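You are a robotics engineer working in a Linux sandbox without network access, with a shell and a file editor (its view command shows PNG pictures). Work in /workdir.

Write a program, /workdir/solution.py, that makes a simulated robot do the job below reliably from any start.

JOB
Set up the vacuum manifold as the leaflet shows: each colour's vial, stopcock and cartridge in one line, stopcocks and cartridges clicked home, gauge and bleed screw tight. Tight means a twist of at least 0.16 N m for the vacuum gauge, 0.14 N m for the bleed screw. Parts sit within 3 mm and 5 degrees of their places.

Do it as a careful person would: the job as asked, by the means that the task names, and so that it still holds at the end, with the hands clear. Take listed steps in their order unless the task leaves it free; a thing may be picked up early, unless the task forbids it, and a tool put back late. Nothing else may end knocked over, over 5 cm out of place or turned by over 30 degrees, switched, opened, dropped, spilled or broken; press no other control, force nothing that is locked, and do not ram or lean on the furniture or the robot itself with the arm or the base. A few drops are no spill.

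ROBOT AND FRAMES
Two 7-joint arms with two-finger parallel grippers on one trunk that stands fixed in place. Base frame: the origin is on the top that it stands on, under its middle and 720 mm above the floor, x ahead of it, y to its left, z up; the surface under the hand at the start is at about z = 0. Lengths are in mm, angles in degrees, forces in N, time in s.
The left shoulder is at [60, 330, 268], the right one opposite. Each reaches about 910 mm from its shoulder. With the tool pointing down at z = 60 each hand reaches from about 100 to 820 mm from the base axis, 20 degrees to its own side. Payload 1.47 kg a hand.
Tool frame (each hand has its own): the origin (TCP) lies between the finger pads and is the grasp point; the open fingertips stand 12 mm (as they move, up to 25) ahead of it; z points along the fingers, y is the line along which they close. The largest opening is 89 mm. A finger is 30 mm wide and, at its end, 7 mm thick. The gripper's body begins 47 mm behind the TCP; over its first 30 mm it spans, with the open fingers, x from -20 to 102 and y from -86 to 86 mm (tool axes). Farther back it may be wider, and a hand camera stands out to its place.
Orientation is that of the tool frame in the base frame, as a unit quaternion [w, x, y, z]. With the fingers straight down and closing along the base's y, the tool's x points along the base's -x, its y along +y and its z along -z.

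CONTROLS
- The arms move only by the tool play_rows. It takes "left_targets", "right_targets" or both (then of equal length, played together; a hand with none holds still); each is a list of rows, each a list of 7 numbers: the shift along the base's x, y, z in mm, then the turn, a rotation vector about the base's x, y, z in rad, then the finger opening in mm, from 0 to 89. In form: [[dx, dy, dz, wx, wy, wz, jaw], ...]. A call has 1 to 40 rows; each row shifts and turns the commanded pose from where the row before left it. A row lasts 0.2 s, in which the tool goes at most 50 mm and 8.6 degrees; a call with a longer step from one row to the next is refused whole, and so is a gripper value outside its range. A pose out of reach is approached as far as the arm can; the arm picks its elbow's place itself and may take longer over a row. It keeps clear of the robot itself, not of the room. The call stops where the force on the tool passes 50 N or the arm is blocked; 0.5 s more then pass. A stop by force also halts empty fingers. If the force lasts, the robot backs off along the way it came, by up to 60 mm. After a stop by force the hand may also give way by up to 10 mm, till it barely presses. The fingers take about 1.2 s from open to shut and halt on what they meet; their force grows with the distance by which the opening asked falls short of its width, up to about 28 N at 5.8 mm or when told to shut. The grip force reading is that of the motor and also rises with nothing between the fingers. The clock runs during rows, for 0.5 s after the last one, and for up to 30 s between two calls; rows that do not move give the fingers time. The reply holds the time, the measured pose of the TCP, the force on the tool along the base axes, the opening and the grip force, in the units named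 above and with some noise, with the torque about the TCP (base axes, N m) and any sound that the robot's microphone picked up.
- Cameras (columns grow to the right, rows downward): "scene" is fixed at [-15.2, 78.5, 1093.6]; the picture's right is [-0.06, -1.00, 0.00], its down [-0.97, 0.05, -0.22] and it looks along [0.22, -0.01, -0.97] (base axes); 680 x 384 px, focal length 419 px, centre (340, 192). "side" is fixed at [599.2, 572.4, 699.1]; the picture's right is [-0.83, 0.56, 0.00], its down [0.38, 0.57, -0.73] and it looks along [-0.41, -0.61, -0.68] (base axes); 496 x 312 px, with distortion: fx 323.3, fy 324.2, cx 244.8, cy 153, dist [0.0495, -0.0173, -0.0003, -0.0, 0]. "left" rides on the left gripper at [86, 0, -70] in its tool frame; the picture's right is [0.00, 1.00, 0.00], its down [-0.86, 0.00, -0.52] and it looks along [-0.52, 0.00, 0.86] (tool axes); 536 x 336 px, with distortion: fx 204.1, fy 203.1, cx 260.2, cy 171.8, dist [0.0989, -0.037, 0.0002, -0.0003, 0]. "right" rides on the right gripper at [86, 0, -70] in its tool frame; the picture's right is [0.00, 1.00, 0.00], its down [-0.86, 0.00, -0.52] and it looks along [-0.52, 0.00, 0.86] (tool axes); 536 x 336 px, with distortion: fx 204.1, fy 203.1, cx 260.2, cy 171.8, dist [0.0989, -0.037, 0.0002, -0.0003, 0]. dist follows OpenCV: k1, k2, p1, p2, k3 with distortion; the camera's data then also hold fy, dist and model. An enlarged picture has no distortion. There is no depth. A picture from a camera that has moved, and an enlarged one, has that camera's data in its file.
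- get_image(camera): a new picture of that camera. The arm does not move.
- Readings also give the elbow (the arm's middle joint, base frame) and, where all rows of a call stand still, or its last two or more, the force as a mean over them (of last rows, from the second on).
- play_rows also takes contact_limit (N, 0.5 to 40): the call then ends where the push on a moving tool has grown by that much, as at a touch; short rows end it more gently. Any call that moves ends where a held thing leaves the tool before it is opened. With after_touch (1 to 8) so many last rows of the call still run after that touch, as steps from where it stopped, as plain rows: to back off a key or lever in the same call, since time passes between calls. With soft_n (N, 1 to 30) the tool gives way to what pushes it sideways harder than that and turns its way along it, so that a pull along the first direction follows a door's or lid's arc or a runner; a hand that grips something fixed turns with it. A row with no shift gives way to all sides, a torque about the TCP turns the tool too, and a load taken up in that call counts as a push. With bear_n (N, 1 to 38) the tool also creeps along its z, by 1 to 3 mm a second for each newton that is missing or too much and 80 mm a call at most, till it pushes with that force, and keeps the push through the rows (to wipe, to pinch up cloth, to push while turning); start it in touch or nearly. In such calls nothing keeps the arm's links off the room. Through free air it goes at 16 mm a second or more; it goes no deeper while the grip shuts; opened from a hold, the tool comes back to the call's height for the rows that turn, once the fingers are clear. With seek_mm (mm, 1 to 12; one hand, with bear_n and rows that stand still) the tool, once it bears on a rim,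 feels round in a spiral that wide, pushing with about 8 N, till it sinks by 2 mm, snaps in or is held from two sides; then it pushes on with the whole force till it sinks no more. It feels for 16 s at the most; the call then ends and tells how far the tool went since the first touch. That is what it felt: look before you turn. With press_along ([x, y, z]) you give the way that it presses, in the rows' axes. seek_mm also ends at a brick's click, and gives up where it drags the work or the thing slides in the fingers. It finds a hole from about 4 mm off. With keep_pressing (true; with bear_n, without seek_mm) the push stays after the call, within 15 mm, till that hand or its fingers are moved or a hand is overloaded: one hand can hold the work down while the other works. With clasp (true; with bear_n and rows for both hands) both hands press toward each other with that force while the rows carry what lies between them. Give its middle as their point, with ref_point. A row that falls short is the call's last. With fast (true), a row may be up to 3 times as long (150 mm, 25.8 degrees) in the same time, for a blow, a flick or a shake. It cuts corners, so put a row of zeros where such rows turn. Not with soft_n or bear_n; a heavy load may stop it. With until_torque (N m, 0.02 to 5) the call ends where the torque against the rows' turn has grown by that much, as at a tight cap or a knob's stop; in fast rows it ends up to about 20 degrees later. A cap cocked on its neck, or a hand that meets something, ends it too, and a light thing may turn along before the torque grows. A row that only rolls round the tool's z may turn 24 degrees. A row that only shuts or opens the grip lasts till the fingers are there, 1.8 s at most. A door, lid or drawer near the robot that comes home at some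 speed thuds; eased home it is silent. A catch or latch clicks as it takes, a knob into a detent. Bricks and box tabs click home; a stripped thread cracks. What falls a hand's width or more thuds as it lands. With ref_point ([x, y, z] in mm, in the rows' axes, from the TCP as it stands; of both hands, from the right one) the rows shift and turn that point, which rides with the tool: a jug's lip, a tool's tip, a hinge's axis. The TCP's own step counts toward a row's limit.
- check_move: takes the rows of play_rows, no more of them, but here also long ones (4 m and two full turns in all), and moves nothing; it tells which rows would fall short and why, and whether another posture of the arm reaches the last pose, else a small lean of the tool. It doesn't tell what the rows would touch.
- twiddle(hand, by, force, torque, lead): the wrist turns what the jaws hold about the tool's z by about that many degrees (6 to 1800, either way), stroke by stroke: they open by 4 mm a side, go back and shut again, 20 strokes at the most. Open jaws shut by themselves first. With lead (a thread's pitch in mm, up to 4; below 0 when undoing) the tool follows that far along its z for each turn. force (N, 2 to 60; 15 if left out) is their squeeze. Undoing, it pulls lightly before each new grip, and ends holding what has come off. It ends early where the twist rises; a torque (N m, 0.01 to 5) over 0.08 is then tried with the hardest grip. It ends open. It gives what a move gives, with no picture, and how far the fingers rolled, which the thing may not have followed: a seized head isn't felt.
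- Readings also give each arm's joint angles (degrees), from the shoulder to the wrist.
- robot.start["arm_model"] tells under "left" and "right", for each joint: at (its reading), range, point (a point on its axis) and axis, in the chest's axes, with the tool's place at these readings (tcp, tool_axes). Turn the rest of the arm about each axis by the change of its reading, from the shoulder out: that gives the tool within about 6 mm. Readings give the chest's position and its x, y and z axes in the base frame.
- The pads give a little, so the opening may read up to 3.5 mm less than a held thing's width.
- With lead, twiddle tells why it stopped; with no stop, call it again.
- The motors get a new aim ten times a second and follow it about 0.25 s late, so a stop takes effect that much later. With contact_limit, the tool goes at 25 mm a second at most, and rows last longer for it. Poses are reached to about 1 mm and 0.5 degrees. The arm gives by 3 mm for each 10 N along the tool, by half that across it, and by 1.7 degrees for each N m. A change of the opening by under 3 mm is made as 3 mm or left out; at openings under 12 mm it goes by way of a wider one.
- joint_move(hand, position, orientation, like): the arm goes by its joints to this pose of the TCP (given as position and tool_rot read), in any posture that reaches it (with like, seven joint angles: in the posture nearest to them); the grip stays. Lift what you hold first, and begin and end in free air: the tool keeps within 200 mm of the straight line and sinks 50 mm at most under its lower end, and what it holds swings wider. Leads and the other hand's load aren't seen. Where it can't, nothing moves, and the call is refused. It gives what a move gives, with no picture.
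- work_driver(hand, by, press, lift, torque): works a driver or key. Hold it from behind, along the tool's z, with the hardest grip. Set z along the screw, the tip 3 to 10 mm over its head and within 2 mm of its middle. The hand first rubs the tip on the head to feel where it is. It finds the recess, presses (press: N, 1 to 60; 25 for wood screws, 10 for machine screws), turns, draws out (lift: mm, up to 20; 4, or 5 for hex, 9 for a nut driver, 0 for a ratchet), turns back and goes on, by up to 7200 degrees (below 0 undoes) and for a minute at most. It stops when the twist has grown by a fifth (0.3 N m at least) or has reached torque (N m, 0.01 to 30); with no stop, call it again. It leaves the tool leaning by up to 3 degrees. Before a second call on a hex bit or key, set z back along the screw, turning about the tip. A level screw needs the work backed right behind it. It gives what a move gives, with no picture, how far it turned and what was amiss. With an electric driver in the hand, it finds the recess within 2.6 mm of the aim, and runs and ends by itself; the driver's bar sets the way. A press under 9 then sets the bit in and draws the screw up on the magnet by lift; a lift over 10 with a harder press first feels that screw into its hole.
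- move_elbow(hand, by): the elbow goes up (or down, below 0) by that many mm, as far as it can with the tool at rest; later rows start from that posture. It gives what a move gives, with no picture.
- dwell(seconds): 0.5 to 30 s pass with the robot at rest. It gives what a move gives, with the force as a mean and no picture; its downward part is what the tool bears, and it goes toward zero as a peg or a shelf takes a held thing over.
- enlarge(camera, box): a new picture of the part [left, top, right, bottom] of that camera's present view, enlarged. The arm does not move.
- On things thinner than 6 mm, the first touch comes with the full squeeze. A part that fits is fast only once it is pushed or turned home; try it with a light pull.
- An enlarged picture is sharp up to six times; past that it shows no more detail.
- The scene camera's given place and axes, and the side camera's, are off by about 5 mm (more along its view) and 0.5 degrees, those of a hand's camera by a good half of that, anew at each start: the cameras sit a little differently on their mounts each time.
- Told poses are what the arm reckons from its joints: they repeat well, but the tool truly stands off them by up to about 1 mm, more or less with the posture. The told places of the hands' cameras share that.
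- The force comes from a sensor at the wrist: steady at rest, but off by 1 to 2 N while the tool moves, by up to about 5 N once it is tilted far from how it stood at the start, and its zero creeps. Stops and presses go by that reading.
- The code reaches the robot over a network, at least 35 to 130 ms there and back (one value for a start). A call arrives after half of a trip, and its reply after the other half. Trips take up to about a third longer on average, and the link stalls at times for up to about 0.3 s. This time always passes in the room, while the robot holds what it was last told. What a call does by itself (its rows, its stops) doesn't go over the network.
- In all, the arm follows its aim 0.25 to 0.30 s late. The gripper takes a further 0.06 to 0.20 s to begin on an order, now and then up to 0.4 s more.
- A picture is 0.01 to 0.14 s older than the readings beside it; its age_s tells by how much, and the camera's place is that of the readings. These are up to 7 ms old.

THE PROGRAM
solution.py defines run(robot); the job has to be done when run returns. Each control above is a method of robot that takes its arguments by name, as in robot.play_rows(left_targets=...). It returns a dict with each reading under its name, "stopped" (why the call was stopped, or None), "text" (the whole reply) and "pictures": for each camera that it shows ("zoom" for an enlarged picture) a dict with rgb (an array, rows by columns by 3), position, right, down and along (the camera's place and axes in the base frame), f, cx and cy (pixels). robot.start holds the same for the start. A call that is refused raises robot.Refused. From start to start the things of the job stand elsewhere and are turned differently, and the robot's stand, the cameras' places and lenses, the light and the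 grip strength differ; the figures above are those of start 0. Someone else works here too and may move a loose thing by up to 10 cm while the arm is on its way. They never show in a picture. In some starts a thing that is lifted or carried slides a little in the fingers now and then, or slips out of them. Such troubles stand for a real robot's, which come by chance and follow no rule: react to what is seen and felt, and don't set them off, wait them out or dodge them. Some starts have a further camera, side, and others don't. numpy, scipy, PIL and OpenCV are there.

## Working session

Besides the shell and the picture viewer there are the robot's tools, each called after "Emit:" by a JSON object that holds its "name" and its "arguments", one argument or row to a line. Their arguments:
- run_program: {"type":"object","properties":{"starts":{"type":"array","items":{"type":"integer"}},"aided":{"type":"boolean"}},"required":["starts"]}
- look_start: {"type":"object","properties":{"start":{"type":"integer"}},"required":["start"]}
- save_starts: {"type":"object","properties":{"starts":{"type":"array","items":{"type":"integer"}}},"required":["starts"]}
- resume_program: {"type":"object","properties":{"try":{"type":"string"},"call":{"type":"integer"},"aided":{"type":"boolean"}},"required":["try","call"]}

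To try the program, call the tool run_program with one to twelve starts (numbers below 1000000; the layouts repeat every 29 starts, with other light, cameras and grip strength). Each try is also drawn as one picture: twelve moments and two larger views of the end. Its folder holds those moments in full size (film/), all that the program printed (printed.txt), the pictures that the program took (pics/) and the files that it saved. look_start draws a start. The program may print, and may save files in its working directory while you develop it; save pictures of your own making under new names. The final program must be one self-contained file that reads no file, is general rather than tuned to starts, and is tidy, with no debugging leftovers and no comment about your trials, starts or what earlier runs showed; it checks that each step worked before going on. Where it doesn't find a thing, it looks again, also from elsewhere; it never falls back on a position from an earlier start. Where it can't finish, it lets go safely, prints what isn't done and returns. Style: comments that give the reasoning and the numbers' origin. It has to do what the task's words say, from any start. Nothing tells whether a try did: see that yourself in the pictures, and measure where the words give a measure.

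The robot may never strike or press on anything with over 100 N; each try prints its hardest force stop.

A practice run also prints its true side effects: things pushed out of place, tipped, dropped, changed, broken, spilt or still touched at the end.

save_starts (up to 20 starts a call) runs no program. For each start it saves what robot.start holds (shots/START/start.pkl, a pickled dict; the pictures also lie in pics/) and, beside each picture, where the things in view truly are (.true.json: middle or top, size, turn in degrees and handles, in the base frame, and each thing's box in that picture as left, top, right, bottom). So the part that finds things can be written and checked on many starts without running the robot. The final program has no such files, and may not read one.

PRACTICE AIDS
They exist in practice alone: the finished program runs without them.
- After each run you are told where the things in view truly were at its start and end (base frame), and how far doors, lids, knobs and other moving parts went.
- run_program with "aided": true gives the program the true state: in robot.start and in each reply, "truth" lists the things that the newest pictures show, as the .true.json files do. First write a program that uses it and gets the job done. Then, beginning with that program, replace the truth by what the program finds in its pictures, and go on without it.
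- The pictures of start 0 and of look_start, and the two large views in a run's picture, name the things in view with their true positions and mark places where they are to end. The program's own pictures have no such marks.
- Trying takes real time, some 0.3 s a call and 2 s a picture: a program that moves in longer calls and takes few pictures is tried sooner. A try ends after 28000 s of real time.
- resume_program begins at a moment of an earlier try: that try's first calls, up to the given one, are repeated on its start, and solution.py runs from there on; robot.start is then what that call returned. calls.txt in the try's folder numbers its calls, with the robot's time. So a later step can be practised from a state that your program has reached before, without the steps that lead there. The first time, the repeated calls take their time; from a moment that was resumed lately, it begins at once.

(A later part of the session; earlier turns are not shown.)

```bash
cd /workdir && cat dev/src/06_plan.py
```

```text
# ---------------------------------------------------------------------------------------------
# Choosing grips and poses
# ---------------------------------------------------------------------------------------------

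TORQUES = {"gauge": 0.22, "bleed": 0.20}    # N m: those asked for, and 0.06 for the sensor's error
ROOMY = 7                                   # how far each open finger stands off the part
LIFT = 28                                   # takes a part out of the deepest hole, the vials' 20 mm
PITCHES = (0, 6, -6, 12, -12, 20, -20, 30, -30, 42, -42, 55, -55)   # at 55 the hand nears the bench


def hold(part, axes, tips):
    """What the fingers get with these axes and their tips' middle here, both in the part's frame.

    Gives the grip, the width, how long the line of contact is, and how far the pads' nearest and
    farthest edges lie from the part's top; None if they miss or would meet something wider first.
    Pads that close askew to the axis only have to cover the part's middle.
    """
    skin, askew = (part.skin - tips) @ axes, abs(axes[2, 1]) > 0.05
    heights = np.arange(0, part.length + 0.1, 0.5)
    line = (part.stem + heights[:, None] * Z - tips) @ axes
    inside = np.min([16 - np.abs(line[:, 0]), -line[:, 2], 32 + line[:, 2]], 0)     # of the pad's edges
    for start, end, width in [(part.spot - 1, part.spot + 1, 80)] if askew else part.grips:
        under = (np.abs(skin[:, :2]) < (15.5, width / 2 + 12)).all(1) & (skin[:, 2] < 0.5)
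        stretch = (start <= heights) & (heights <= end)
        met = heights[stretch & (inside > 2)]
        if len(met) > 4 and under.any() and np.ptp(skin[under, 1]) < width + 1.5:
            low, high = skin[under, 1].min(), skin[under, 1].max()
            tool = frame(tips + axes @ (0, (low + high) / 2, -finger_reach(high - low)), axes)
            cover = min(2 * inside[stretch].min(), 16 - np.abs(line[stretch, 0]).max())
            return SimpleNamespace(
                grip=inverse(tool), width=high - low, contact=cover if askew else np.ptp(met),
                depth=part.length - heights[inside > 2][0] + 2, bare=part.length - part.skin[under, 2].max())
    return None


def top_hold(part, roll, depth):
    return hold(part, pointing_down(roll), part.stem + (part.length - depth) * Z)


def hands_apart(relative, giver_width, taker_width):
    """How far the taker's open hand, at this pose in the giver's frame, stays from the giver's
    hand, shut or open; and the same should the part lie 3 degrees otherwise."""
    shape, points = hand_shape(taker_width + 2 * ROOMY)
    points, gaps, levers = place(relative, points), [], []
    for other, skin in (hand_shape(giver_width), hand_shape(giver_width + 2 * ROOMY)):
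        gaps += [other.distance(points), shape.distance(place(inverse(relative), skin))]
        levers += [norm(points - 20 * Z), norm(skin - 20 * Z)]
    gaps = np.concatenate(gaps)
    return gaps.min(), (gaps - 0.05 * np.concatenate(levers)).min()


class Planner:
    """Works out how to pick a part up, pass it over, set it in or lay it aside."""

    def __init__(self, scout):
        self.scout, self.room, self.arms = scout, scout.room, scout.arms
        self.failures = []      # part, arm and tool pose of each attempt that went wrong
        self.poor_grips = []    # part and grip, each time that one had to be laid aside
        self.known = {}         # slow answers, which hold till something is moved

    def once(self, key, work):
            self.known[key] = work()

    def postures(self, arm, way):
        """The postures down a way that leads out; ways within about 12 mm share them."""
        key = tuple(np.round(np.r_[way[0][:3, :2].ravel() * 20, way[0][:3, 3] / 12, way[-1][2, 3] / 12]))
        return self.once((arm, key), lambda: arm.postures(way[::-1]))

    def clearance(self, tool, points, part):
        return self.room.distance(place(tool, points), (part,), 20).min()

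    def way_out(self, tool, points, part, step):
        """Poses from the tool's out to free air, by this step and then up; and their clearance."""
        way = [tool, shifted(tool, step)]
        gaps = [self.clearance(shifted(tool, step * k), points, part)
                for k in np.linspace(0, 1, int(norm(step) / 14) + 2)]
        for rise in range(18, 150, 18):
            if gaps[-1] > 14 or min(gaps) < 0 or (rise > 75 and gaps[-1] > 8):
                break
            way.append(shifted(way[1], rise * Z))
            gaps.append(self.clearance(way[-1], points, part))
        return way[:2] + way[-1:], min(gaps)

    def distrust(self, part, arm, tool):
        """A cost for trying again what has gone wrong before."""
        return sum(1.5 for p, a, t in self.failures if p is part and a is arm
                   and norm(t[:3, 3] - tool[:3, 3]) < 40 and angle(t[:3, :3].T, tool[:3, :3].T).max() < 20)

    @staticmethod
    def slant_limit(part):
        """How far aslant a part may be held to set it in; a screw needs no more than a light push."""
        return 43 if part.kind in TORQUES else 31

    def seating(self, arm, part, grip, width):
        """How the arm sets the part in with this grip, or None."""
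        # A stopcock's lever has to face the hand's camera, or it could not be aimed.
        if angle(grip[:3, 2], -Z) > self.slant_limit(part) or (part.kind == "stopcock" and grip[0, 0] < 0.6):
            return None
        rise = max(part.seat + part.mouth, 92) - part.seat + 20       # over its hole and the tank's rim
        # Round parts get their turn from the hand: count it from the line along which that closes.
        start = np.degrees(np.arctan2(grip[1, 0], grip[1, 1])) if len(part.spins) > 1 else 0

        def option(spin, margin):
            yield 0.2 * (ROOMY - margin)
            tool = self.scout.seat(part, spin) @ inverse(grip)
            # Best with the fingers closing along the tank or across it, as they then have most room.
            yield abs((self.scout.tank.pose[:3, :3].T @ tool[:3, 1])[:2].prod()) + self.distrust(part, arm, tool)
            way, gap = self.way_out(tool, hand_shape(width + 2 * margin)[1], part, rise * Z)
            if gap < 1.2:
                return None
            yield 0.4 * (6 - gap)
            q = self.postures(arm, way)
            if q is None:
                return None
            yield arm.strain(q[-1]) - 0.3
            return SimpleNamespace(spin=spin, way=way, posture=q[0], margin=max(margin, 1.8))

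        # Beside the gauge the fingers have just the room to come off the part.
        return cheapest(option(start + spin, margin) for spin in part.spins for margin in (ROOMY, 0))

    def meeting(self, giver, part, grip, width):
        """Where and how the other hand takes the part over by its top, or None."""
        taker, keyed = giver.other, part.kind == "stopcock"

        def option(roll, depth):
            # With under 8 mm between the pads, a firm push may tip the part over.
            yield 0.15 * (part.head - depth) + 0.3 * max(8 - depth, 0) + 0.4 * (keyed and roll != 180)
            held = self.once((part, roll, depth), lambda: top_hold(part, roll, depth))
            relative = grip @ inverse(held.grip)
            # The cameras see the part best, and are least in the way, from opposite sides.
            yield 0.4 * (1 - relative[2, 0])
            gap, worst = hands_apart(relative, width, held.width)
            if gap < 1.8:
                return None
            yield 0.25 * (0.8 - worst)
            seating = self.once((taker, part, depth, keyed * roll),
                                lambda: self.seating(taker, part, held.grip, held.width))
            if seating is None:
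                return None
            yield 0.5 * (seating.cost - 0.5)
            return list(self.venues(giver, part, grip, hand_shape(width + 2 * ROOMY)[1], held, relative))

        rolls = (180, 165, 195) if keyed else range(0, 360, 30)     # the pads have to miss the lever
        return cheapest((option(roll, depth) for roll in rolls for depth in range(part.head, 5, -2)), 25000)

    def venues(self, giver, part, grip, points, held, relative):
        """Options for the two hands to meet: in a V, each from its own side, low over the bench."""
        taker, taking = giver.other, hand_shape(held.width + 2 * ROOMY)[1]
        # The V in the giver's frame: z is its middle, and x leads from the giver to the taker.
        vee = frame(place(grip, part.shape.middle), axes_along(-Z - relative[:3, 2] + 1e-3 * X, Z - relative[:3, 2]))

        def by_spot(spot):
            # What slips out should fall on the bench, and not far.
            over_tank = self.scout.tank.distance(np.array([*spot[:2], 50])) < 50
            yield abs(spot[0] - 330) / 200 + abs(spot[1]) / 400 + (spot[2] - 170) / 200 + 0.6 * over_tank
            return [by_turns(spot, *turns) for turns in itertools.product((0, 30, -30), (0, 30, -30), (0, 20, -20))
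                    if np.count_nonzero(turns) < 3]

        def by_turns(spot, lean, yaw, tip):
            yield (abs(lean) + abs(yaw) + 1.5 * abs(tip)) / 60
            tool = frame(spot, turn(Z, yaw - 90 * giver.side) @ turn(X, lean) @ turn(Y, tip)) @ inverse(vee)
            goal = tool @ relative
            before, after = goal @ frame(-110 * Z), tool @ frame(-80 * Z)
            for pose, hand in ((tool, points), (goal, taking), (before, taking), (after, points)):
                if self.clearance(pose, hand[::3], part) < 20 or place(pose, hand)[:, 2].min() < 60:
                    return None
            yield self.distrust(part, giver, tool)
            ours = self.postures(giver, [after, tool])
            theirs = ours and taker.postures([before, goal], ours[0])
            if not theirs:
                return None
            yield 0.6 * (giver.strain(ours[0]) + taker.strain(theirs[1]) - 1.6)
            yield 4 * (0.45 - taker.slack(theirs[1]).min())     # it has to adapt to how the part really sits
            yield (20 - min(*giver.link_clearance(np.array(ours)), *taker.link_clearance(np.array(theirs)))) / 10
            return SimpleNamespace(held=held, postures=(ours[0], theirs[0]), tool=tool)

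        return map(by_spot, itertools.product((330, 400, 260), range(-200, 201, 100), (170, 240, 320)))

    @staticmethod
    def taking(giver, held):
        """The other hand's pose for the part as it now sits in the giver's; or None. Where the
        hands would touch, it takes less of the part, or comes a few degrees askew."""
        exact, pivot = giver.grip @ inverse(held.grip), frame(20 * Z)
        ways = itertools.product(range(int(held.depth) - 4), (0, 2, -2, 4, -4, 6, -6), (0, 6, -6))
        for back, tilt, roll in sorted(ways, key=lambda w: w[0] + abs(w[1]) / 2 + abs(w[2]) / 5):
            relative = exact @ pivot @ frame(-back * Z, turn(X, tilt) @ turn(Z, roll)) @ inverse(pivot)
            if hands_apart(relative, giver.gap, held.width)[0] > 1.5:
                note('  taking', back, tilt, roll)  # DEV
                return giver.pose @ relative
        return None

    def picking(self, part, aside=False):
        """The best way to pick the part up where it lies, with what has to follow; or None."""
        pose, axis = part.pose, part.pose[:3, 2]
        standing, floor = abs(axis[2]) > 0.95, max(place(pose, part.skin)[:, 2].min(), 0)
        plain = top_hold(part, 180, part.head)
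        setters = [] if aside else [arm for arm in self.arms if part.kind == "lid"
                                    or self.seating(arm, part, plain.grip, plain.width)]

        def by_direction(key, closing):
            if abs(closing[2]) > 0.44:      # beyond 26 degrees the lower finger can't get round the part
                return None
            ahead = turn(closing, key[1]) @ unit(closing * closing[2] - Z)
            yield (angle(ahead, -Z) / 28) ** 2 + 3 * abs(closing[2])
            axes, slant = np.stack([np.cross(closing, ahead), closing, ahead], 1), angle(ahead, -axis)
            along = abs(closing @ axis)
            # A part that is held askew may twist in the fingers, the more so the less square it is.
            uses = [("lay aside", 8 + 4 * along * np.sqrt(1.001 - along ** 2), self.arms)]
            if along < 0.05 and slant < self.slant_limit(part):
                uses.append(("set in", slant / 20, setters))
            if along < 0.05 and slant > 60:
                # Over a short part the other hand comes close, so keep the body and the camera from it.
                cramped = (max(90 - slant, 0) / 5 + 0.3 * (axes[:, 0] @ axis > 0)) * (part.length < 40)
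                uses.append(("pass", 1.5 + cramped, [arm.other for arm in setters]))
            return [by_use(key, axes, margin, *use) for use in uses if use[2] for margin in (ROOMY, 3.5)]

        def by_use(key, axes, margin, use, cost, arms):
            yield cost + 0.2 * (ROOMY - margin)
            # The pads' middle is tried along the axis or, where they close askew, across the part.
            if abs(axes[:, 1] @ axis) < 0.05:
                width, span = part.grips[-1][2], part.length / 2 + 14
                anchors = place(pose, part.stem + (part.length / 2 + np.arange(-1, 1, 0.05)[:, None] * span) * Z)
            else:
                width = part.length
                anchors = place(pose, part.spot * Z) + np.arange(-14, 15, 2)[:, None] * unit(np.cross(axes[:, 1], Z))
            # The pads reach up to 10 mm past the axis, and stay 1.2 mm over what the part rests on.
            sag = 15 * abs(axes[2, 0]) + (width / 2 + margin + 7) * abs(axes[2, 1])
            past = np.minimum((anchors[:, 2:] - floor - 1.2 - sag) / -axes[2, 2], 10)
            return [by_place((*key, k), axes, margin, use, arms, tips)
                    for k, tips in enumerate(anchors + past * axes[:, 2])]

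        def by_place(key, axes, margin, use, arms, tips):
            held = hold(part, pose[:3, :3].T @ axes, place(inverse(pose), tips))
            if held is None or (use == "pass" and held.bare < 8):
                return None
            yield 0.15 * (10 - held.contact)
            yield sum(p is part and angle(g[:3, 2], held.grip[:3, 2]) < 5 and norm((g - held.grip)[:3, 3]) < 6
                      for p, g in self.poor_grips)
            if use == "set in" or standing and axis[2] > 0:
                yield 0.1 * abs(held.depth - part.head)
            else:       # near its middle, and with room over its top for the other hand
                yield 0.02 * abs(part.length - held.bare - held.depth)
                yield 0.3 * (part.head + 2.5 - held.bare) * (use == "pass")
            tool, opening = pose @ inverse(held.grip), min(held.width + 2 * margin, 88)
            hand, points = hand_shape(opening)
            if self.clearance(tool, points, part) < 0.8 or hand.distance(place(held.grip, part.skin[::3])).min() < 1:
                return None
            way, gap = self.way_out(tool, points, part, -65 * axes[:, 2])
            gap = min(gap, self.clearance(shifted(tool, LIFT * Z * standing), points, part))
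            if gap < 0.8:
                return None
            yield 0.4 * (6 - gap) + 1.0 * (gap < 2)
            sight = np.linspace(part.middle, place(way[1], CAMERA_PLACE), 20)[2:]
            yield 0.6 * (self.room.distance(sight, (part,)).min() < 3)
            plan = dict(use=use, grip=held.grip, width=held.width, opening=opening, way=way)
            return [by_arm(key, SimpleNamespace(arm=arm, **plan)) for arm in arms]

        def by_arm(key, plan):
            arm = plan.arm
            yield self.distrust(part, arm, plan.way[0]) + (arm.side * pose[1, 3] < 0) * min(abs(pose[1, 3]) / 500, 0.2)
            q = self.postures(arm, plan.way)
            if q is None:
                return None
            plan.posture = q[0]
            yield arm.strain(q[-1]) - 0.5
            if plan.use != "lay aside":
                work = self.seating if plan.use == "set in" else self.meeting
                alike = key[1:] if standing and len(part.spins) > 1 else key     # round parts have no heading
                sequel = self.once((arm, part, plan.use, alike), lambda: work(arm, part, plan.grip, plan.width))
                if sequel is None:
                    return None
                yield 0.5 * (sequel.cost - 2)
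            return plan

        if standing:
            rolls = {"lid": (90, 270), "stopcock": range(0, 360, 90)}.get(part.kind, range(0, 360, 15))
            closings = [turn(axis, roll) @ pose[:3, 0] for roll in rolls]
        else:
            # Across the axis. Where a wall leaves no room for that: end to end or, if stubby, any way.
            across = unit(np.cross(axis, Z))
            closings = [turn(axis, roll) @ across for roll in range(0, 360, 9)] + [axis, -axis]
            closings += [turn(Z, yaw) @ across for yaw in range(0, 360, 15) if yaw % 90 and part.length < 40]
        return cheapest(by_direction((k, pitch), closing) for k, closing in enumerate(closings) for pitch in PITCHES)

    def raking(self, part):
        """How the shut fingers can push the part out of a place too tight for a grip; or None.

        They come up behind it, alongside whatever is in the way, and then push the way their
        back faces. The hand leans ahead, like a hoe, or to one side, to stay off the obstacle.
        """
        (hand, points), skin = hand_shape(0), place(part.pose, part.skin[::7])
        ends = place(part.pose, np.outer((0.5, 0.2, 0.8) if part.length > 40 else 0.55, part.length * Z)) * (1, 1, 0)

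        def by_push(aim, ahead):
            # The part has to have a free way, to where there is more room, and best goes straight.
            path = self.room.distance(aim + 8 * Z + np.outer(range(0, 71, 7), ahead), (part,), 60)
            if path.min() < min(path[0] - 1, 12):
                return None
            yield (60 - path[-1]) / 12 + abs(np.cross(ahead, aim - ends[0])[2]) / 12
            return [by_hand(aim, ahead, *choice) for choice in itertools.product(
                (0, 20, 35, -20), (0, 12, -12, 24, -24), (1, -1), (0.5, 0.25, 0.75, 0.08, 0.92))]

        def by_hand(aim, ahead, lean, tilt, flip, along):
            yield (abs(lean) + 2 * abs(tilt)) / 40 + 2 * abs(along - 0.5)
            sideways = np.cross(Z, ahead)
            axes = turn(sideways, lean) @ turn(ahead, tilt) @ axes_along(-Z, flip * sideways)
            # Only the stretch of the fingertips' edge that is under 6 mm high gets a hold.
            edge = np.outer(np.arange(-15, 15.1), axes[:, 0]) + finger_reach(0) * axes[:, 2] + 7 * ahead
            edge = edge[edge[:, 2] < edge[:, 2].min() + 4.5]
            touch = frame((aim - edge[int(along * len(edge))]) * (1, 1, 0) + (1.5 - (points @ axes[2]).min()) * Z, axes)
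            sweep = [touch, shifted(touch, 55 * ahead)]
            if any(self.clearance(shifted(touch, k * ahead), points, part) < 1.5 for k in (0, 55, 18, 36)):
                return None
            return [by_start(sweep, ahead, slant) for slant in (0, 25, -25)]

        def by_start(sweep, ahead, slant):
            yield abs(slant) / 60
            for back in range(8, 70, 6):
                start = shifted(sweep[0], -back * turn(Z, slant) @ ahead)
                if self.clearance(start, points, part) < 1.5:
                    return None
                if hand.distance(place(inverse(start), skin)).min() > 3:
                    break
            way, gap = self.way_out(start, points, part, -65 * start[:3, 2])
            if gap < 1.5:
                return None
            yield 0.4 * (6 - gap)
            return [by_arm(SimpleNamespace(arm=arm, way=way, sweep=sweep)) for arm in self.arms]

        def by_arm(plan):
            yield self.distrust(part, plan.arm, plan.way[0])
            q = self.postures(plan.arm, plan.way)
            if q is None or plan.arm.posture(plan.sweep[1], q[-1]) is None:
                return None
            plan.posture = q[0]
            yield plan.arm.strain(q[-1]) - 0.5
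            return plan

        if skin[:, 2].min() < 3:        # on the bench itself, not in a holder
            return cheapest(by_push(aim, turn(Z, heading) @ X) for aim in ends for heading in range(0, 360, 15))
        return None

    def staging(self, arm):
        """Where the arm can lay its load down: on a clear patch that both hands reach. Or None."""
        part, points = arm.load, hand_shape(min(arm.gap + 2 * ROOMY, 89))[1]
        skin = place(arm.grip, part.skin[::3])
        # Lean the tool so that the part comes as near to a rest as it can.
        lean = min(range(-55, 56), key=lambda k: abs(k) / 20 + min(
            abs(angle(pointing_down(0, k) @ arm.grip[:3, 2], Z) - angle(axes[:, 2], Z))
            for axes, height in part.rests if height >= 0))

        def by_spot(spot):
            yield norm(spot - (320, 0, 0)) / 250 + (110 - self.room.distance(spot[None], (part,), 110)[0]) / 25
            yield (220 - min(a.base.distance(spot) for a in self.arms)) / 50      # the arms are cramped there
            return [by_yaw(spot, yaw) for yaw in range(0, 360, 45)]

        def by_yaw(spot, yaw):
            axes = pointing_down(yaw, lean)
            lowest = min((skin @ axes[2]).min(), (points @ axes[2]).min() - 1)
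            tool = frame((spot - axes @ skin.mean(0)) * (1, 1, 0) - lowest * Z, axes)
            way, gap = self.way_out(tool, np.r_[points, skin], part, 60 * Z)
            if gap < 6:
                return None
            yield 0.1 * (20 - gap) + self.distrust(part, arm, tool)
            q = self.postures(arm, way)
            if q is None:
                return None
            yield arm.strain(q[-1]) - 0.5 + 0.1 * np.abs(q[0] - arm.joints).max()
            return SimpleNamespace(way=way, posture=q[0], spare=place(tool, points)[:, 2].min() - 1)

        spots = np.array(list(itertools.product(range(160, 521, 30), range(-300, 301, 30), [8])), float)
        return cheapest(map(by_spot, spots))
```

```bash
cd /workdir && cat dev/src/05_scout.py
```

```text
# ---------------------------------------------------------------------------------------------
# Finding things
# ---------------------------------------------------------------------------------------------

BENCH = ((-60, 700), (-760, 820))       # the part of the bench that the arms can reach, x and y
SURE = 0.5                              # a fit to the wrong patch seldom meets half its edges
IN_RING = 0.37                          # an empty ring meets under a third of a vial's


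def turned_copies(pose, axis, angles, about=(0, 0, 0)):
    """The pose turned by each angle round an axis in the base frame, through a point of its own."""
    pivot = place(pose, about)
    return [frame(pivot) @ frame(axes=turn(axis, a)) @ frame(-pivot) @ pose for a in angles]


class Scout:
    """Keeps the room's things up to date from the hand cameras."""

    def __init__(self, room, arms):
        self.room, self.arms = room, arms
        self.tank = Thing("tank", TANK)
        self.holders = [Thing("fittings holder", FITTINGS_HOLDER), Thing("vial holder", VIAL_HOLDER)]
        self.leaflets = [Thing("leaflet", LEAFLET) for _ in range(2)]
        self.wall = Thing("wall", Shape(Solid((0, 300), (-1500, 1500), (0, 1500))))
        self.lid = Part("lid")
        self.parts = ([Part(kind, c) for kind in ("vial", "stopcock", "cartridge") for c in COLOURS]
                      + [Part("gauge"), Part("bleed")])
        self.home = set()       # the parts that have been set in
        room.things += [self.wall, self.tank, self.lid, *self.holders, *self.leaflets, *self.parts]

    def loose(self):
        return [p for p in self.parts if p not in self.home and all(p is not a.load for a in self.arms)]

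    def seat(self, part, spin):
        """The part's pose when it is home."""
        return self.tank.pose @ frame(part.line + part.seat * Z, turn(Z, spin))

    def screens(self):
        """What is known well enough to count on its hiding what lies behind it."""
        return [t for t in dict.fromkeys((self.tank, self.lid, *self.holders, *self.home)) if t.pose is not None]

    # -- in pictures

    def find_line(self, thing, views):
        """The tank or the lid, from any two of its coloured places at the right distance."""
        floors = [0] if thing is self.tank else [LID_HEIGHT] if thing in self.home else [0, LID_HEIGHT + 3]
        found = []
        for view, floor in itertools.product(views, floors):
            heights = dict.fromkeys(COLOURS, RING_HEIGHT if thing is self.tank else floor + PORT_HEIGHT - 4)
            for part in self.home if thing is self.tank or floor else ():       # these stand on its places
                if part.colour:
                    heights[part.colour] = max(heights[part.colour], part.seat + part.spot)
            spots = [(LINE[c], view.at_height(ray, heights[c]) * (1, 1, 0)) for c in COLOURS for ray in view.patches(c)]
            poses = []
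            for (a, p), (b, q) in itertools.combinations(spots, 2):
                if a[0] < b[0] and abs(norm(q - p) / (b[0] - a[0]) - 1) < 0.15:
                    axes = axes_along(Z, q - p)
                    poses.append(frame(((p + q) - axes @ (a + b)) / 2 + floor * Z, axes))
            found += [fit([view], thing.shape, pose, LEVEL, screens=self.home) for pose in poses[:40]]
        score, pose = max(found, key=lambda f: f[0], default=(0, None))
        note('find_line', thing.name, score, pose)  # DEV
        return pose if score > 0.4 else None

    def find_furniture(self, views):
        """The leaflets by their bright lower edges, the fittings holder by its outline."""
        holder, feet, plates = self.holders[0], [], []
        foot = Solid((-1, 1), (-210, 210), (0, 0))
        for view in views:
            for pose in view.outlines(foot, "white", ((380, 800), (-1150, 750)), 4, range(-12, 13, 2), 6,
                                      lambda normal: normal[0] < 0):
                face = pose @ frame(axes=turn(Z, -90) @ turn(X, LEAFLET_SLOPE))
                along = [shifted(face, face[:3, 0] * k) for k in range(-120, 121, 15)]
                feet.append(fit([view], LEAFLET, along, LEVEL, reaches=(10, 8, 5, 3))[1])
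            for pose in view.outlines(holder.shape.solids[0], "dark", BENCH, 4, range(0, 180, 5), 4):
                plates += turned_copies(pose, Z, (0, 90, 180, 270))
        feet = [fit(views, LEAFLET, pose, LEVEL, reaches=(8, 5, 3)) for pose in feet]
        for leaflet in self.leaflets:
            score, pose = max(feet, key=lambda f: f[0], default=(0, None))
            if score > 0.08:
                leaflet.pose = pose
                feet = [f for f in feet if abs(f[1][1, 3] - pose[1, 3]) > 400]
            note('leaflet', score, pose)  # DEV
        # The leaflets are tents, 193 mm deep, that stand against the wall.
        self.wall.pose = frame(X * (min([t.pose[0, 3] for t in self.leaflets if t.pose is not None] + [510]) + 180))
        if plates:
            score, pose = fit(views, holder.shape, plates, LEVEL, reaches=(8, 8, 5, 3, 2))
            holder.pose = pose if score > 0.25 else holder.pose
            note('holder', score, pose)  # DEV

    def floors(self, view, ray):
        """The heights that a part seen along this ray may rest on; none if the ray ends out of
        reach, on a leaflet, on the wall or on the robot."""
        way = np.linspace(view.eye, view.at_height(ray, 12), 100)
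        if min(norm((way[-1] - arm.shoulder)[:2]) for arm in self.arms) > 760:
            return []
        for thing in self.leaflets + self.room.things[:5]:
            if thing.pose is not None and thing.distance(way).min() < -4:
                return []
        tops = [(self.holders[0], 16), (self.holders[1], 25), (self.tank, RING_HEIGHT), (self.lid, 14)]
        heights = [(t, t.pose[2, 3] + top) for t, top in tops if t.pose is not None]
        return [0] + [h for t, h in heights if t.distance(view.at_height(ray, h - 2)) < 0]

    def resting(self, part, spot_at, floors):
        """For each way to rest, the poses to try; spot_at gives the spot's place for its height."""
        for (axes, height), floor in itertools.product(part.rests, floors):
            if floor + height >= 0:
                spot = floor + height + axes[2, 2] * part.spot
                if abs(axes[2, 2]) < 0.9 or part.kind == "stopcock":
                    yield [frame(spot_at(spot) - part.spot * a[:, 2], a)
                           for a in (turn(Z, yaw) @ axes for yaw in range(0, 360, 30))]
                else:       # seen from above, a patch's middle tells its height only roughly
                    yield [frame([*spot_at(spot + k)[:2], floor + height], axes) for k in (-9, -3, 3, 9)]

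    def rays(self, part, view):
        """Rays to whatever might be this part."""
        if part.colour:
            return view.patches(part.colour)
        corners = [view.at_height(view.ray(c), 0)[:2] for c in itertools.product(*zip((0, 0), view.size))]
        area = np.clip(np.array([np.min(corners, 0), np.max(corners, 0)]).T, *np.array(BENCH).T[..., None])
        if np.diff(area).min() < 50:
            return []
        top = part.shape.solids[-1]
        rounds = view.outlines(top, "any", area, 1.25, count=int(np.prod(np.diff(area)) / 5e4) + 4)
        rays = [unit(place(pose, top.middle) - view.eye) for pose in rounds]
        if part.kind == "gauge":    # on its side it shows its brass stem, 20 mm from the drum's middle
            rays += [unit(view.at_height(ray, 20) + turn(Z, yaw) @ X * 20 - view.eye)
                     for ray in view.patches("yellow") for yaw in range(0, 360, 30)
                     if feature(view.sample(view.pixel(view.at_height(ray, 20) + turn(Z, yaw) @ X * 17)[None, None]),
                                "dark") > feature(np.median(view.rgb[::8, ::8], (0, 1)), "dark") + 3]
        return rays

    @staticmethod
    def tint(part, pose, views):
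        """What speaks against the bleed screw being here: any edge may pass for one of bare steel,
        but no colour."""
        return (part.kind == "bleed") * np.mean([view.coloured(place(pose, part.skin[::9])) for view in views])

    def sightings(self, part, views):
        """Where the part may rest, best first: a merit, the pose, and the line of sight to it."""
        found = []
        for k, view in enumerate(views):
            for ray in self.rays(part, view):
                for poses in self.resting(part, lambda height: view.at_height(ray, height), self.floors(view, ray)):
                    score, pose = fit([view], part.shape, poses, LEVEL, reaches=(6, 5, 3, 1.5))
                    found.append((score - self.tint(part, pose, [view]), pose, k))
        rated = []
        for score, pose, k in found:
            # Only the right way to rest puts the part in the same place in another view too.
            spot = place(pose, part.spot * Z)
            support = max([s for s, other, j in found if j != k and norm(place(other, part.spot * Z) - spot) < 7] + [0])
            rated.append((score + 0.5 * support, pose,
                          spot + np.arange(-60, 200, 3.0)[:, None] * unit(views[k].eye - spot)))
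        best = []
        for sighting in sorted(rated, key=lambda r: -r[0]):
            if len(best) < 8 and all(norm(place(sighting[1] - b[1], part.shape.middle)) > 20 for b in best):
                best.append(sighting)
        return best

    def find_leads(self, parts, views):
        """Give each part the likeliest resting poses that the views suggest, best first.

        A patch in a picture is one thing only, so parts that look alike are sought together, and
        the part with the clearest lead claims its patch first.
        """
        rivals = {p: self.sightings(p, views) for p in self.loose() if p.colour in [q.colour for q in parts]}
        taken = self.accounted_for(*rivals)
        while rivals:
            ranked = {part: sorted([(merit - 0.5 * any(self.explains(t, part, way) for t in taken), pose)
                                    for merit, pose, way in seen] + [(0, None)] * 2, key=lambda r: -r[0])
                      for part, seen in rivals.items()}
            part = max(ranked, key=lambda p: 2 * ranked[p][0][0] - ranked[p][1][0])
            part.leads = [pose for merit, pose in ranked[part][:3] if merit > 0.3]
            taken += [Thing(part.name, part.shape, pose) for pose in part.leads[:1]]
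            note('leads', part.name, [(round(float(m), 2), place(p, part.shape.middle).round().tolist()) for m, p in ranked[part][:3] if p is not None])  # DEV
            del rivals[part]

    def accounted_for(self, *sought):
        """The things whose places are known, and which might be taken for those that are sought."""
        things = (self.tank, self.lid, *self.parts, *(arm.base for arm in self.arms))
        return [t for t in things if t.pose is not None and t not in sought]

    @staticmethod
    def explains(thing, part, way):
        """Whether this line of sight meets the thing where it might be mistaken for the part."""
        if norm(way - thing.middle).min() > thing.shape.radius + 5:
            return False
        local = place(inverse(thing.pose), way)
        return any(s.distance(local).min() < 3 for s in thing.shape.solids
                   if not part.colour or s.look == part.colour)

    def spots(self, part, views):
        """Where the part's spot may be: where both views' rays meet, or where either sees it rest."""
        if not part.colour:
            return [place(s[1], part.spot * Z) for view in views for s in self.sightings(part, [view])[:2]]
        (a, b), found = views, []
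        for u, v in itertools.product(a.patches(part.colour), b.patches(part.colour)):
            (s, t), *_ = np.linalg.lstsq(np.c_[u, -v], b.eye - a.eye, rcond=None)
            spot = (a.eye + s * u + b.eye + t * v) / 2
            if norm(a.eye + s * u - spot) < 4 and -5 < spot[2] < 200:
                found.append(spot)
        return found

    def fit_at(self, part, spot, views):
        """The score and the pose of the part with its spot about here, however it lies."""
        slants = [turn(Z, yaw) @ turn(X, slope) for slope in range(0, 181, 30)
                  for yaw in range(0, 360, 30 if slope % 180 else 360)]
        rolls = range(0, 360, 60 if part.kind == "stopcock" else 360)
        poses = [frame(spot - axes[:, 2] * part.spot, axes @ turn(Z, roll)) for axes in slants for roll in rolls]
        screens = self.screens()
        score, pose = fit(views, part.shape, poses, screens=screens)
        if place(pose, part.skin)[:, 2].min() < -4:     # nothing lies in the bench
            score = 0
        else:
            spot = place(pose, part.spot * Z)
        # A plain rest, where it agrees, is the more exact: the bench's height is known.
        floors = self.floors(views[0], unit(spot - views[0].eye)) or [0]
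        poses = sum(self.resting(part, lambda height: np.r_[spot[:2], height], floors), [])
        if not part.colour:     # with no patch to go by, the spot is known only roughly
            poses = [shifted(p, (x, y, 0)) for p in poses for x in (0, -7, 7) for y in (0, -7, 7)]
        rest_score, rest = fit(views, part.shape, poses, LEVEL, screens=screens)
        note('  fit_at', part.name, score, pose, rest_score, rest)  # DEV
        agrees = angle(rest[:3, 2], pose[:3, 2]) < 12 and norm(place(rest, part.spot * Z) - spot) < 3.5
        if not agrees and self.room.distance(place(pose, part.skin), (part,)).min() > 4:
            score -= 0.15       # nothing is known to prop it up like that
        if agrees or rest_score > score - 0.06:
            return max(score, rest_score), rest
        if part.kind == "stopcock":
            # A lever that is out of sight would suit any picture, but it can't be in the bench.
            rolled = [p for p in turned_copies(pose, pose[:3, 2], range(0, 360, 15))
                      if place(p, (11, 0, 16))[2] > 1]
            pose = fit(views, part.shape, rolled or [pose], screens=screens, reaches=(2, 2, 1.2))[1]
        return score, pose

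    def fit_in_ring(self, vial, views):
        """The score and the pose of a vial in its ring, about which it can lean by 10 degrees."""
        seat = self.seat(vial, 0)
        poses = [seat] + [turned_copies(seat, turn(Z, yaw) @ X, [7], vial.shape.middle)[0] for yaw in range(0, 360, 60)]
        return fit(views, vial.shape, poses, (0.7, 0.7, 0.5, 8, 8, 1), screens=self.screens(), reaches=(3, 3, 2, 1.2))

    def locate(self, part, views):
        """The part's pose from two views; None unless it suits them better than any look-alike."""
        rivals = [p for p in self.loose() if p is not part and p.colour == part.colour]
        known = self.accounted_for(part, *rivals)
        found = []
        for spot in self.spots(part, views):
            score, pose = self.fit_at(part, spot, views)
            ways = [spot + np.arange(-15, 15, 3.0)[:, None] * unit(v.eye - spot) for v in views]
            twice = any(all(self.explains(t, part, way) for way in ways) for t in known)
< truncated lines 250-310 >
..., which is
        best slant degrees off the upright. The point stays within 32 degrees of the tool's z, where
        the fingers never hide it.
        """
        options, now = [], arm.pose
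        for yaw, lean, inward, aside in itertools.product(range(0, 360, 30), (0, 22, -18, -36), (6, 32), (-25, 0, 25)):
            axes = pointing_down(yaw, lean)
            sight = -axes @ unit([-np.tan(np.radians(inward)), np.tan(np.radians(aside)), 1])
            tool = frame(point + reach * sight - axes @ CAMERA_PLACE, axes)
            cost = wish(tool, sight) + abs(lean) / 50 + abs(angle(sight, Z) - slant) / 40
            if cost < np.inf and angle(sight, Z) < slant + 23:
                effort = norm(tool[:3, 3] - now[:3, 3]) / 500 + angle(axes[:, 0], now[:3, 0]) / 150
                options.append((cost + effort, cost, tool, sight))
        usable, outline = [], arm.outline()
        for _, cost, tool, sight in sorted(options, key=lambda o: o[0]):
            way = point + np.arange(20, reach, 10.0)[:, None] * sight
            sight_gap, points = self.room.distance(way, through).min(), place(tool, outline)
            if sight_gap > 2 and points[:, 2].min() > 110 and self.room.distance(points, (arm.load,)).min() > 18:
                q = arm.posture(tool)
                if q is not None:
                    cost += max(22 - sight_gap, 0) / 6 + arm.strain(q) + 0.4 * np.abs(q - arm.joints).max()
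                    usable.append((cost, q, way))
            if len(usable) == 24:
                break
        for _, q, way in sorted(usable, key=lambda u: u[0])[:4]:
            try:
                if arm.other.clearance_from(way) < 70 and not arm.other.load:
                    arm.other.park()
                arm.travel(q)
                return True
            except NoWay:
                continue
        return False

    def overview(self, arm, y, yaw):
        """A wide view from over the leaflet's height; the camera looks across the bench's middle."""
        toward_camera = pointing_down(yaw)[:, 0]
        for draw in (0, 0.3, 0.6):      # nearer to the easy spot in front of the arm, if need be
            spot = (1 - draw) * (np.array([350, y, 435]) + 80 * toward_camera) + draw * (arm.shoulder + (340, 0, 160))
            q = arm.posture(frame(spot, pointing_down(yaw)))
            if q is not None:
                try:
                    if arm.other.clearance_from(spot[None]) < 250 and not arm.other.load:
                        arm.other.park()
                    arm.travel(q)
                    break
                except NoWay:
                    continue
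        return arm.camera.panorama()

    def overviews(self, round_, arms=None):
        """Two wide views by each free hand. Each round takes them from other places."""
        middle = 0 if self.tank.pose is None else self.tank.pose[1, 3] - 55
        spread, yaws = ((240, (180, 0)), (400, (150, 30)), (120, (230, 310)))[round_ % 3]
        return [self.overview(arm, middle + arm.side * spread, yaw)
                for yaw in yaws for arm in arms or self.arms if not arm.load]

    def survey(self):
        """Find everything and calibrate the cameras; says whether the tank was found."""
        views = []
        for round_ in range(3):
            views += self.overviews(round_)
            self.tank.pose = self.find_line(self.tank, views)
            if self.tank.pose is not None:
                break
        else:
            return False
        self.find_furniture(views)
        self.lid.pose = self.find_line(self.lid, views)
        close, rings = [], place(self.tank.pose, (0, -6, RING_HEIGHT))
        for arm in self.arms:
            # A camera's offset turns with the hand, so it shows between views of unlike heading.
            headings = [X, -X]
            for _ in range(4):
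                def new_heading(tool, sight):
                    steep = abs(sight @ self.tank.pose[:3, 1]) < 0.35      # over the long walls
                    return 2 * (not steep) - min(angle(tool[:3, 0], h) for h in headings) / 15
                if self.go_and_see(arm, rings, new_heading, (self.tank,), 230):
                    close.append(arm.camera.look(rings, 190))
                    headings.append(arm.pose[:3, 0])
        self.calibrate(views + close)
        self.find_furniture(views)
        self.lid.pose = self.find_line(self.lid, views)
        self.take_stock(views)
        return True

    def take_stock(self, views):
        """Put each loose part where the wide views suggest, and the vials' holder under them."""
        self.find_leads(self.loose(), views)
        for part in self.loose():
            part.pose = part.leads[0] if part.leads else None
        feet = [p.pose[:3, 3] for p in self.loose() if p.kind == "vial" and p.pose is not None and p.pose[2, 2] > 0.9]
        if len(feet) > 1:
            holder, axes = self.holders[1], axes_along(Z, np.linalg.svd(feet - np.mean(feet, 0))[2][0])
            poses = [frame(np.mean(feet, 0) * (1, 1, 0) + k * axes[:, 0], axes) for k in (0, -23, 23)]
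            holder.pose = max((fit([v], holder.shape, poses, LEVEL) for v in views), key=lambda f: f[0])[1]
            note('vial holder', holder.pose, poses[0])  # DEV

    def close_views(self, arm, point, through, span, earlier):
        """Two views of a point, at least 28 degrees apart so that they tell its height, and
        if possible unlike the earlier ones."""
        views = []

        def apart(tool, sight):
            if any(angle(sight, v.eye - point) < 28 for v in views):
                return np.inf
            return 2 * any(angle(sight, v.eye - point) < 20 for v in earlier)

        for _ in range(2):
            for eye in (arm, arm.other):
                if not eye.load and self.go_and_see(eye, point, apart, through):
                    views.append(eye.camera.look(point, span))
                    break
        return views

    def examine(self, part, arm):
        """Find the part exactly: where it was last, then round there, then on the whole bench."""
        visits = []     # each place gets up to three, from different sides
        for round_ in range(4):
            guesses, start = ([part.pose] if part.pose is not None else []) + part.leads, len(visits)
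            while guesses and len(visits) < start + 4:
                part.pose, part.leads = guesses.pop(0), []
                point = part.middle
                earlier = [views for place_, views in visits if norm(point - place_) < 25]
                if len(earlier) > 1 + (round_ > 1):
                    continue
                views = self.close_views(arm, point, (part,), 260 if part is self.lid else 150, sum(earlier, []))
                visits.append((point, views))
                if len(views) < 2:
                    continue
                pose = self.find_line(part, views) if part is self.lid else self.locate(part, views)
                if pose is not None:
                    part.pose, part.leads = pose, []
                    self.check_neighbours(part, views)
                    return
                # It may have been moved by a hand's width or have rolled, so look wider from here.
                guesses = part.leads + self.guesses(part, [views[-1].camera.panorama()]) + guesses
            part.pose = None
            if round_ < 3:
                part.leads = self.guesses(part, self.overviews(round_))
        raise Setback(f"the {part.name} can't be found")

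    def guesses(self, part, views):
        if part is self.lid:
            return [pose for pose in [self.find_line(part, views)] if pose is not None]
        self.find_leads([part], views)
        return part.leads[:2]

    def check_neighbours(self, part, views):
        """The fingers pass within millimetres of what lies next to the part, so refit that too."""
        for thing in self.loose() + self.holders:
            if thing is part or thing.pose is None or thing.distance(part.middle) > part.shape.radius + 45:
                continue
            if thing in self.holders:
                self.track(thing, views, (3, 3, 0.05, 0.05, 0.05, 1), 0.25)
            elif all(v.shows(thing.middle) for v in views):
                pose = self.locate(thing, views)
                thing.pose = thing.pose if pose is None else pose

    # -- the manifold, and what a hand holds

    @property
    def top(self):
        return self.lid if self.lid in self.home else self.tank

    def sight_manifold(self, view):
        """The pose of the tank, or of the lid once that is on, if it is about where it was; or None."""
        # What has been clicked onto the lid hides its ports, but shows its place just as well.
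        fitted = [p for p in self.home if p.kind in ("stopcock", "cartridge")]
        solids = [s.moved(p.line + (p.seat - LID_HEIGHT) * Z) for p in fitted for s in p.shape.solids if s.round]
        whole = Thing(self.top.name, Shape(*self.top.shape.solids, *solids), self.top.pose)
        screens = [t for t in self.screens() if t is not self.top and t not in fitted]
        return whole.pose if self.track(whole, [view], least=0.35, screens=screens) else None

    def follow(self, arm, point):
        """Correct the manifold's pose from where the arm is; it is loose, and may have been moved."""
        top, before, start = self.top, self.top.pose, arm.pose
        seen = self.sight_manifold(arm.camera.look(point, 170))
        if seen is not None:
            top.pose = seen
        else:
            for round_ in range(3):
                top.pose = self.find_line(top, self.overviews(round_, [arm.other]))
                if top.pose is not None:
                    break
            arm.other.park()
            if top.pose is None:
                top.pose = before
                raise Setback(f"the {top.name} can't be found")
            if norm(place(top.pose @ inverse(before), point) - point) < 3:
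                top.pose = before       # which was seen from nearer
        self.tank.pose = levelled(top.pose, 0)
        for part in self.home:
            part.pose = self.seat(part, part.spins[0])
        if norm(place(top.pose @ inverse(before), point) - point) > 8 or norm(arm.pose - start).max() > 3:
            raise Moved("the manifold has moved")

    def fit_grip(self, arm, views):
        """Correct the held part's pose in the hand; gives how far its ends were off, or None.

        Between flat pads it can only slide along them and swivel about the line of closing. One
        view tells little along its own line of sight, so that way it is then left as it is.
        """
        part, tool = arm.load, arm.pose
        pose = tool @ arm.grip
        axes = axes_along(views[0].eye - place(pose, part.shape.middle), tool[:3, 1])
        single = len(views) == 1 and part is not self.lid
        stray = np.array((1, 6, 0.2, 10, 1, 1) if single else (1.5, 6, 6, 10, 3, 3))
        poses = [shifted(p, k * axes[:, 1]) for k in (0, -5, 5)
                 for p in turned_copies(pose, tool[:3, 1], (0, -12, 12, -25, 25), part.stem + part.length * Z)]
        screens = self.screens()
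        # A lever that has merely turned would otherwise count against the pose as it was.
        stayed = self.fit_lever(arm, pose, views) if part.kind == "stopcock" else pose
        score, found = fit(views, part.shape, [pose, stayed], stray * (1, 1, 1, 0.3, 1, 1), axes, screens, (3, 2, 1.2))
        other_score, other = fit(views, part.shape, poses, stray, axes, screens)
        if other_score > score + 0.08:
            score, found = other_score, other
        if len(views) > 1:      # the two arms' errors differ, so the hand that is to act has the last word
            found = fit(views[:1], part.shape, found, (2, 2, 0.2, 1, 1, 1), axes, screens, (3, 2, 1.2))[1]
        if part.kind == "stopcock":
            found = self.fit_lever(arm, found, views)
        if len(part.spins) > 1:     # a round part shows no turn about its axis
            found = frame(found[:3, 3], axes_along(found[:3, 2], pose[:3, 0]))
        ends = np.array([(0, 0, 0), (0, 0, part.length)])
        note('fit_grip', part.name, len(views), score, 'tip,top moved', place(inverse(tool) @ found, ends) - place(arm.grip, ends), 'grip', inverse(tool) @ found, error(part, found))  # DEV
        if score < 0.33:
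            return None
        arm.grip = inverse(tool) @ found
        return norm(place(found, ends) - place(pose, ends)).max()

    def fit_lever(self, arm, pose, views):
        """A held stopcock's pose put right in its turn about the axis, which only the lever shows."""
        poses = np.array(turned_copies(pose, pose[:3, 2], sorted(range(-48, 49, 4), key=abs)))
        # The body's sheen has edges like the lever's. But held by its top, the stopcock shows the
        # hand's own camera the lever's upper half as the brightest thing between the fingers.
        if arm.grip[2, 2] < -0.8 and views[0].camera is arm.camera:
            face = np.array([place(p, [(11.7, 0, z) for z in range(17, 24)]) for p in poses])
            brightness = feature(views[0].sample(views[0].pixel(face)), "white").mean(1)
            poses = poses[brightness > brightness.max() - 2]
        # A degree is only 0.2 mm at the lever. Coarse steps take in a blurred edge whole, and so
        # find its middle better than fine ones.
        for shape, play, reaches in ((LEVER, 0.05, (3, 2)), (arm.load.shape, 1, (3, 3, 3))):
            poses = fit(views, shape, poses, (play,) * 5 + (5,), pose[:3, :3], self.screens(), reaches)[1]
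        return poses

    def look_at_load(self, eye, arm):
        return eye.camera.look(place(arm.pose @ arm.grip, arm.load.shape.middle), 2 * arm.load.shape.radius + 45)

    def check_grip(self, arm):
        """See how the part sits in the hand. If it has slid, the other camera gives the depth."""
        own, before = self.look_at_load(arm, arm), arm.grip
        moved = self.fit_grip(arm, [own])
        if moved is None or (moved > 2 and arm.load is not self.lid):
            point = place(arm.pose @ arm.grip, 6 * Z)

            def from_behind(tool, sight):
                """Square to the own camera's sight, and between the fingers."""
                hidden = hand_shape(arm.gap)[0].distance(
                    place(inverse(arm.pose), point + np.arange(5, 200, 5)[:, None] * sight)).min() < 2
                return np.inf if hidden else 3 * (abs(sight @ unit(own.eye - point)) + abs(sight @ arm.pose[:3, 1]))

            if self.go_and_see(arm.other, point, from_behind, reach=290, slant=50):
                views = [self.look_at_load(eye, arm) for eye in (arm, arm.other)]
                arm.grip = before       # the single view may have misled
                moved = self.fit_grip(arm, views)
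                arm.other.park()
        if moved is None:
            raise Setback(f"the {arm.load.name} isn't seen in the hand")
```

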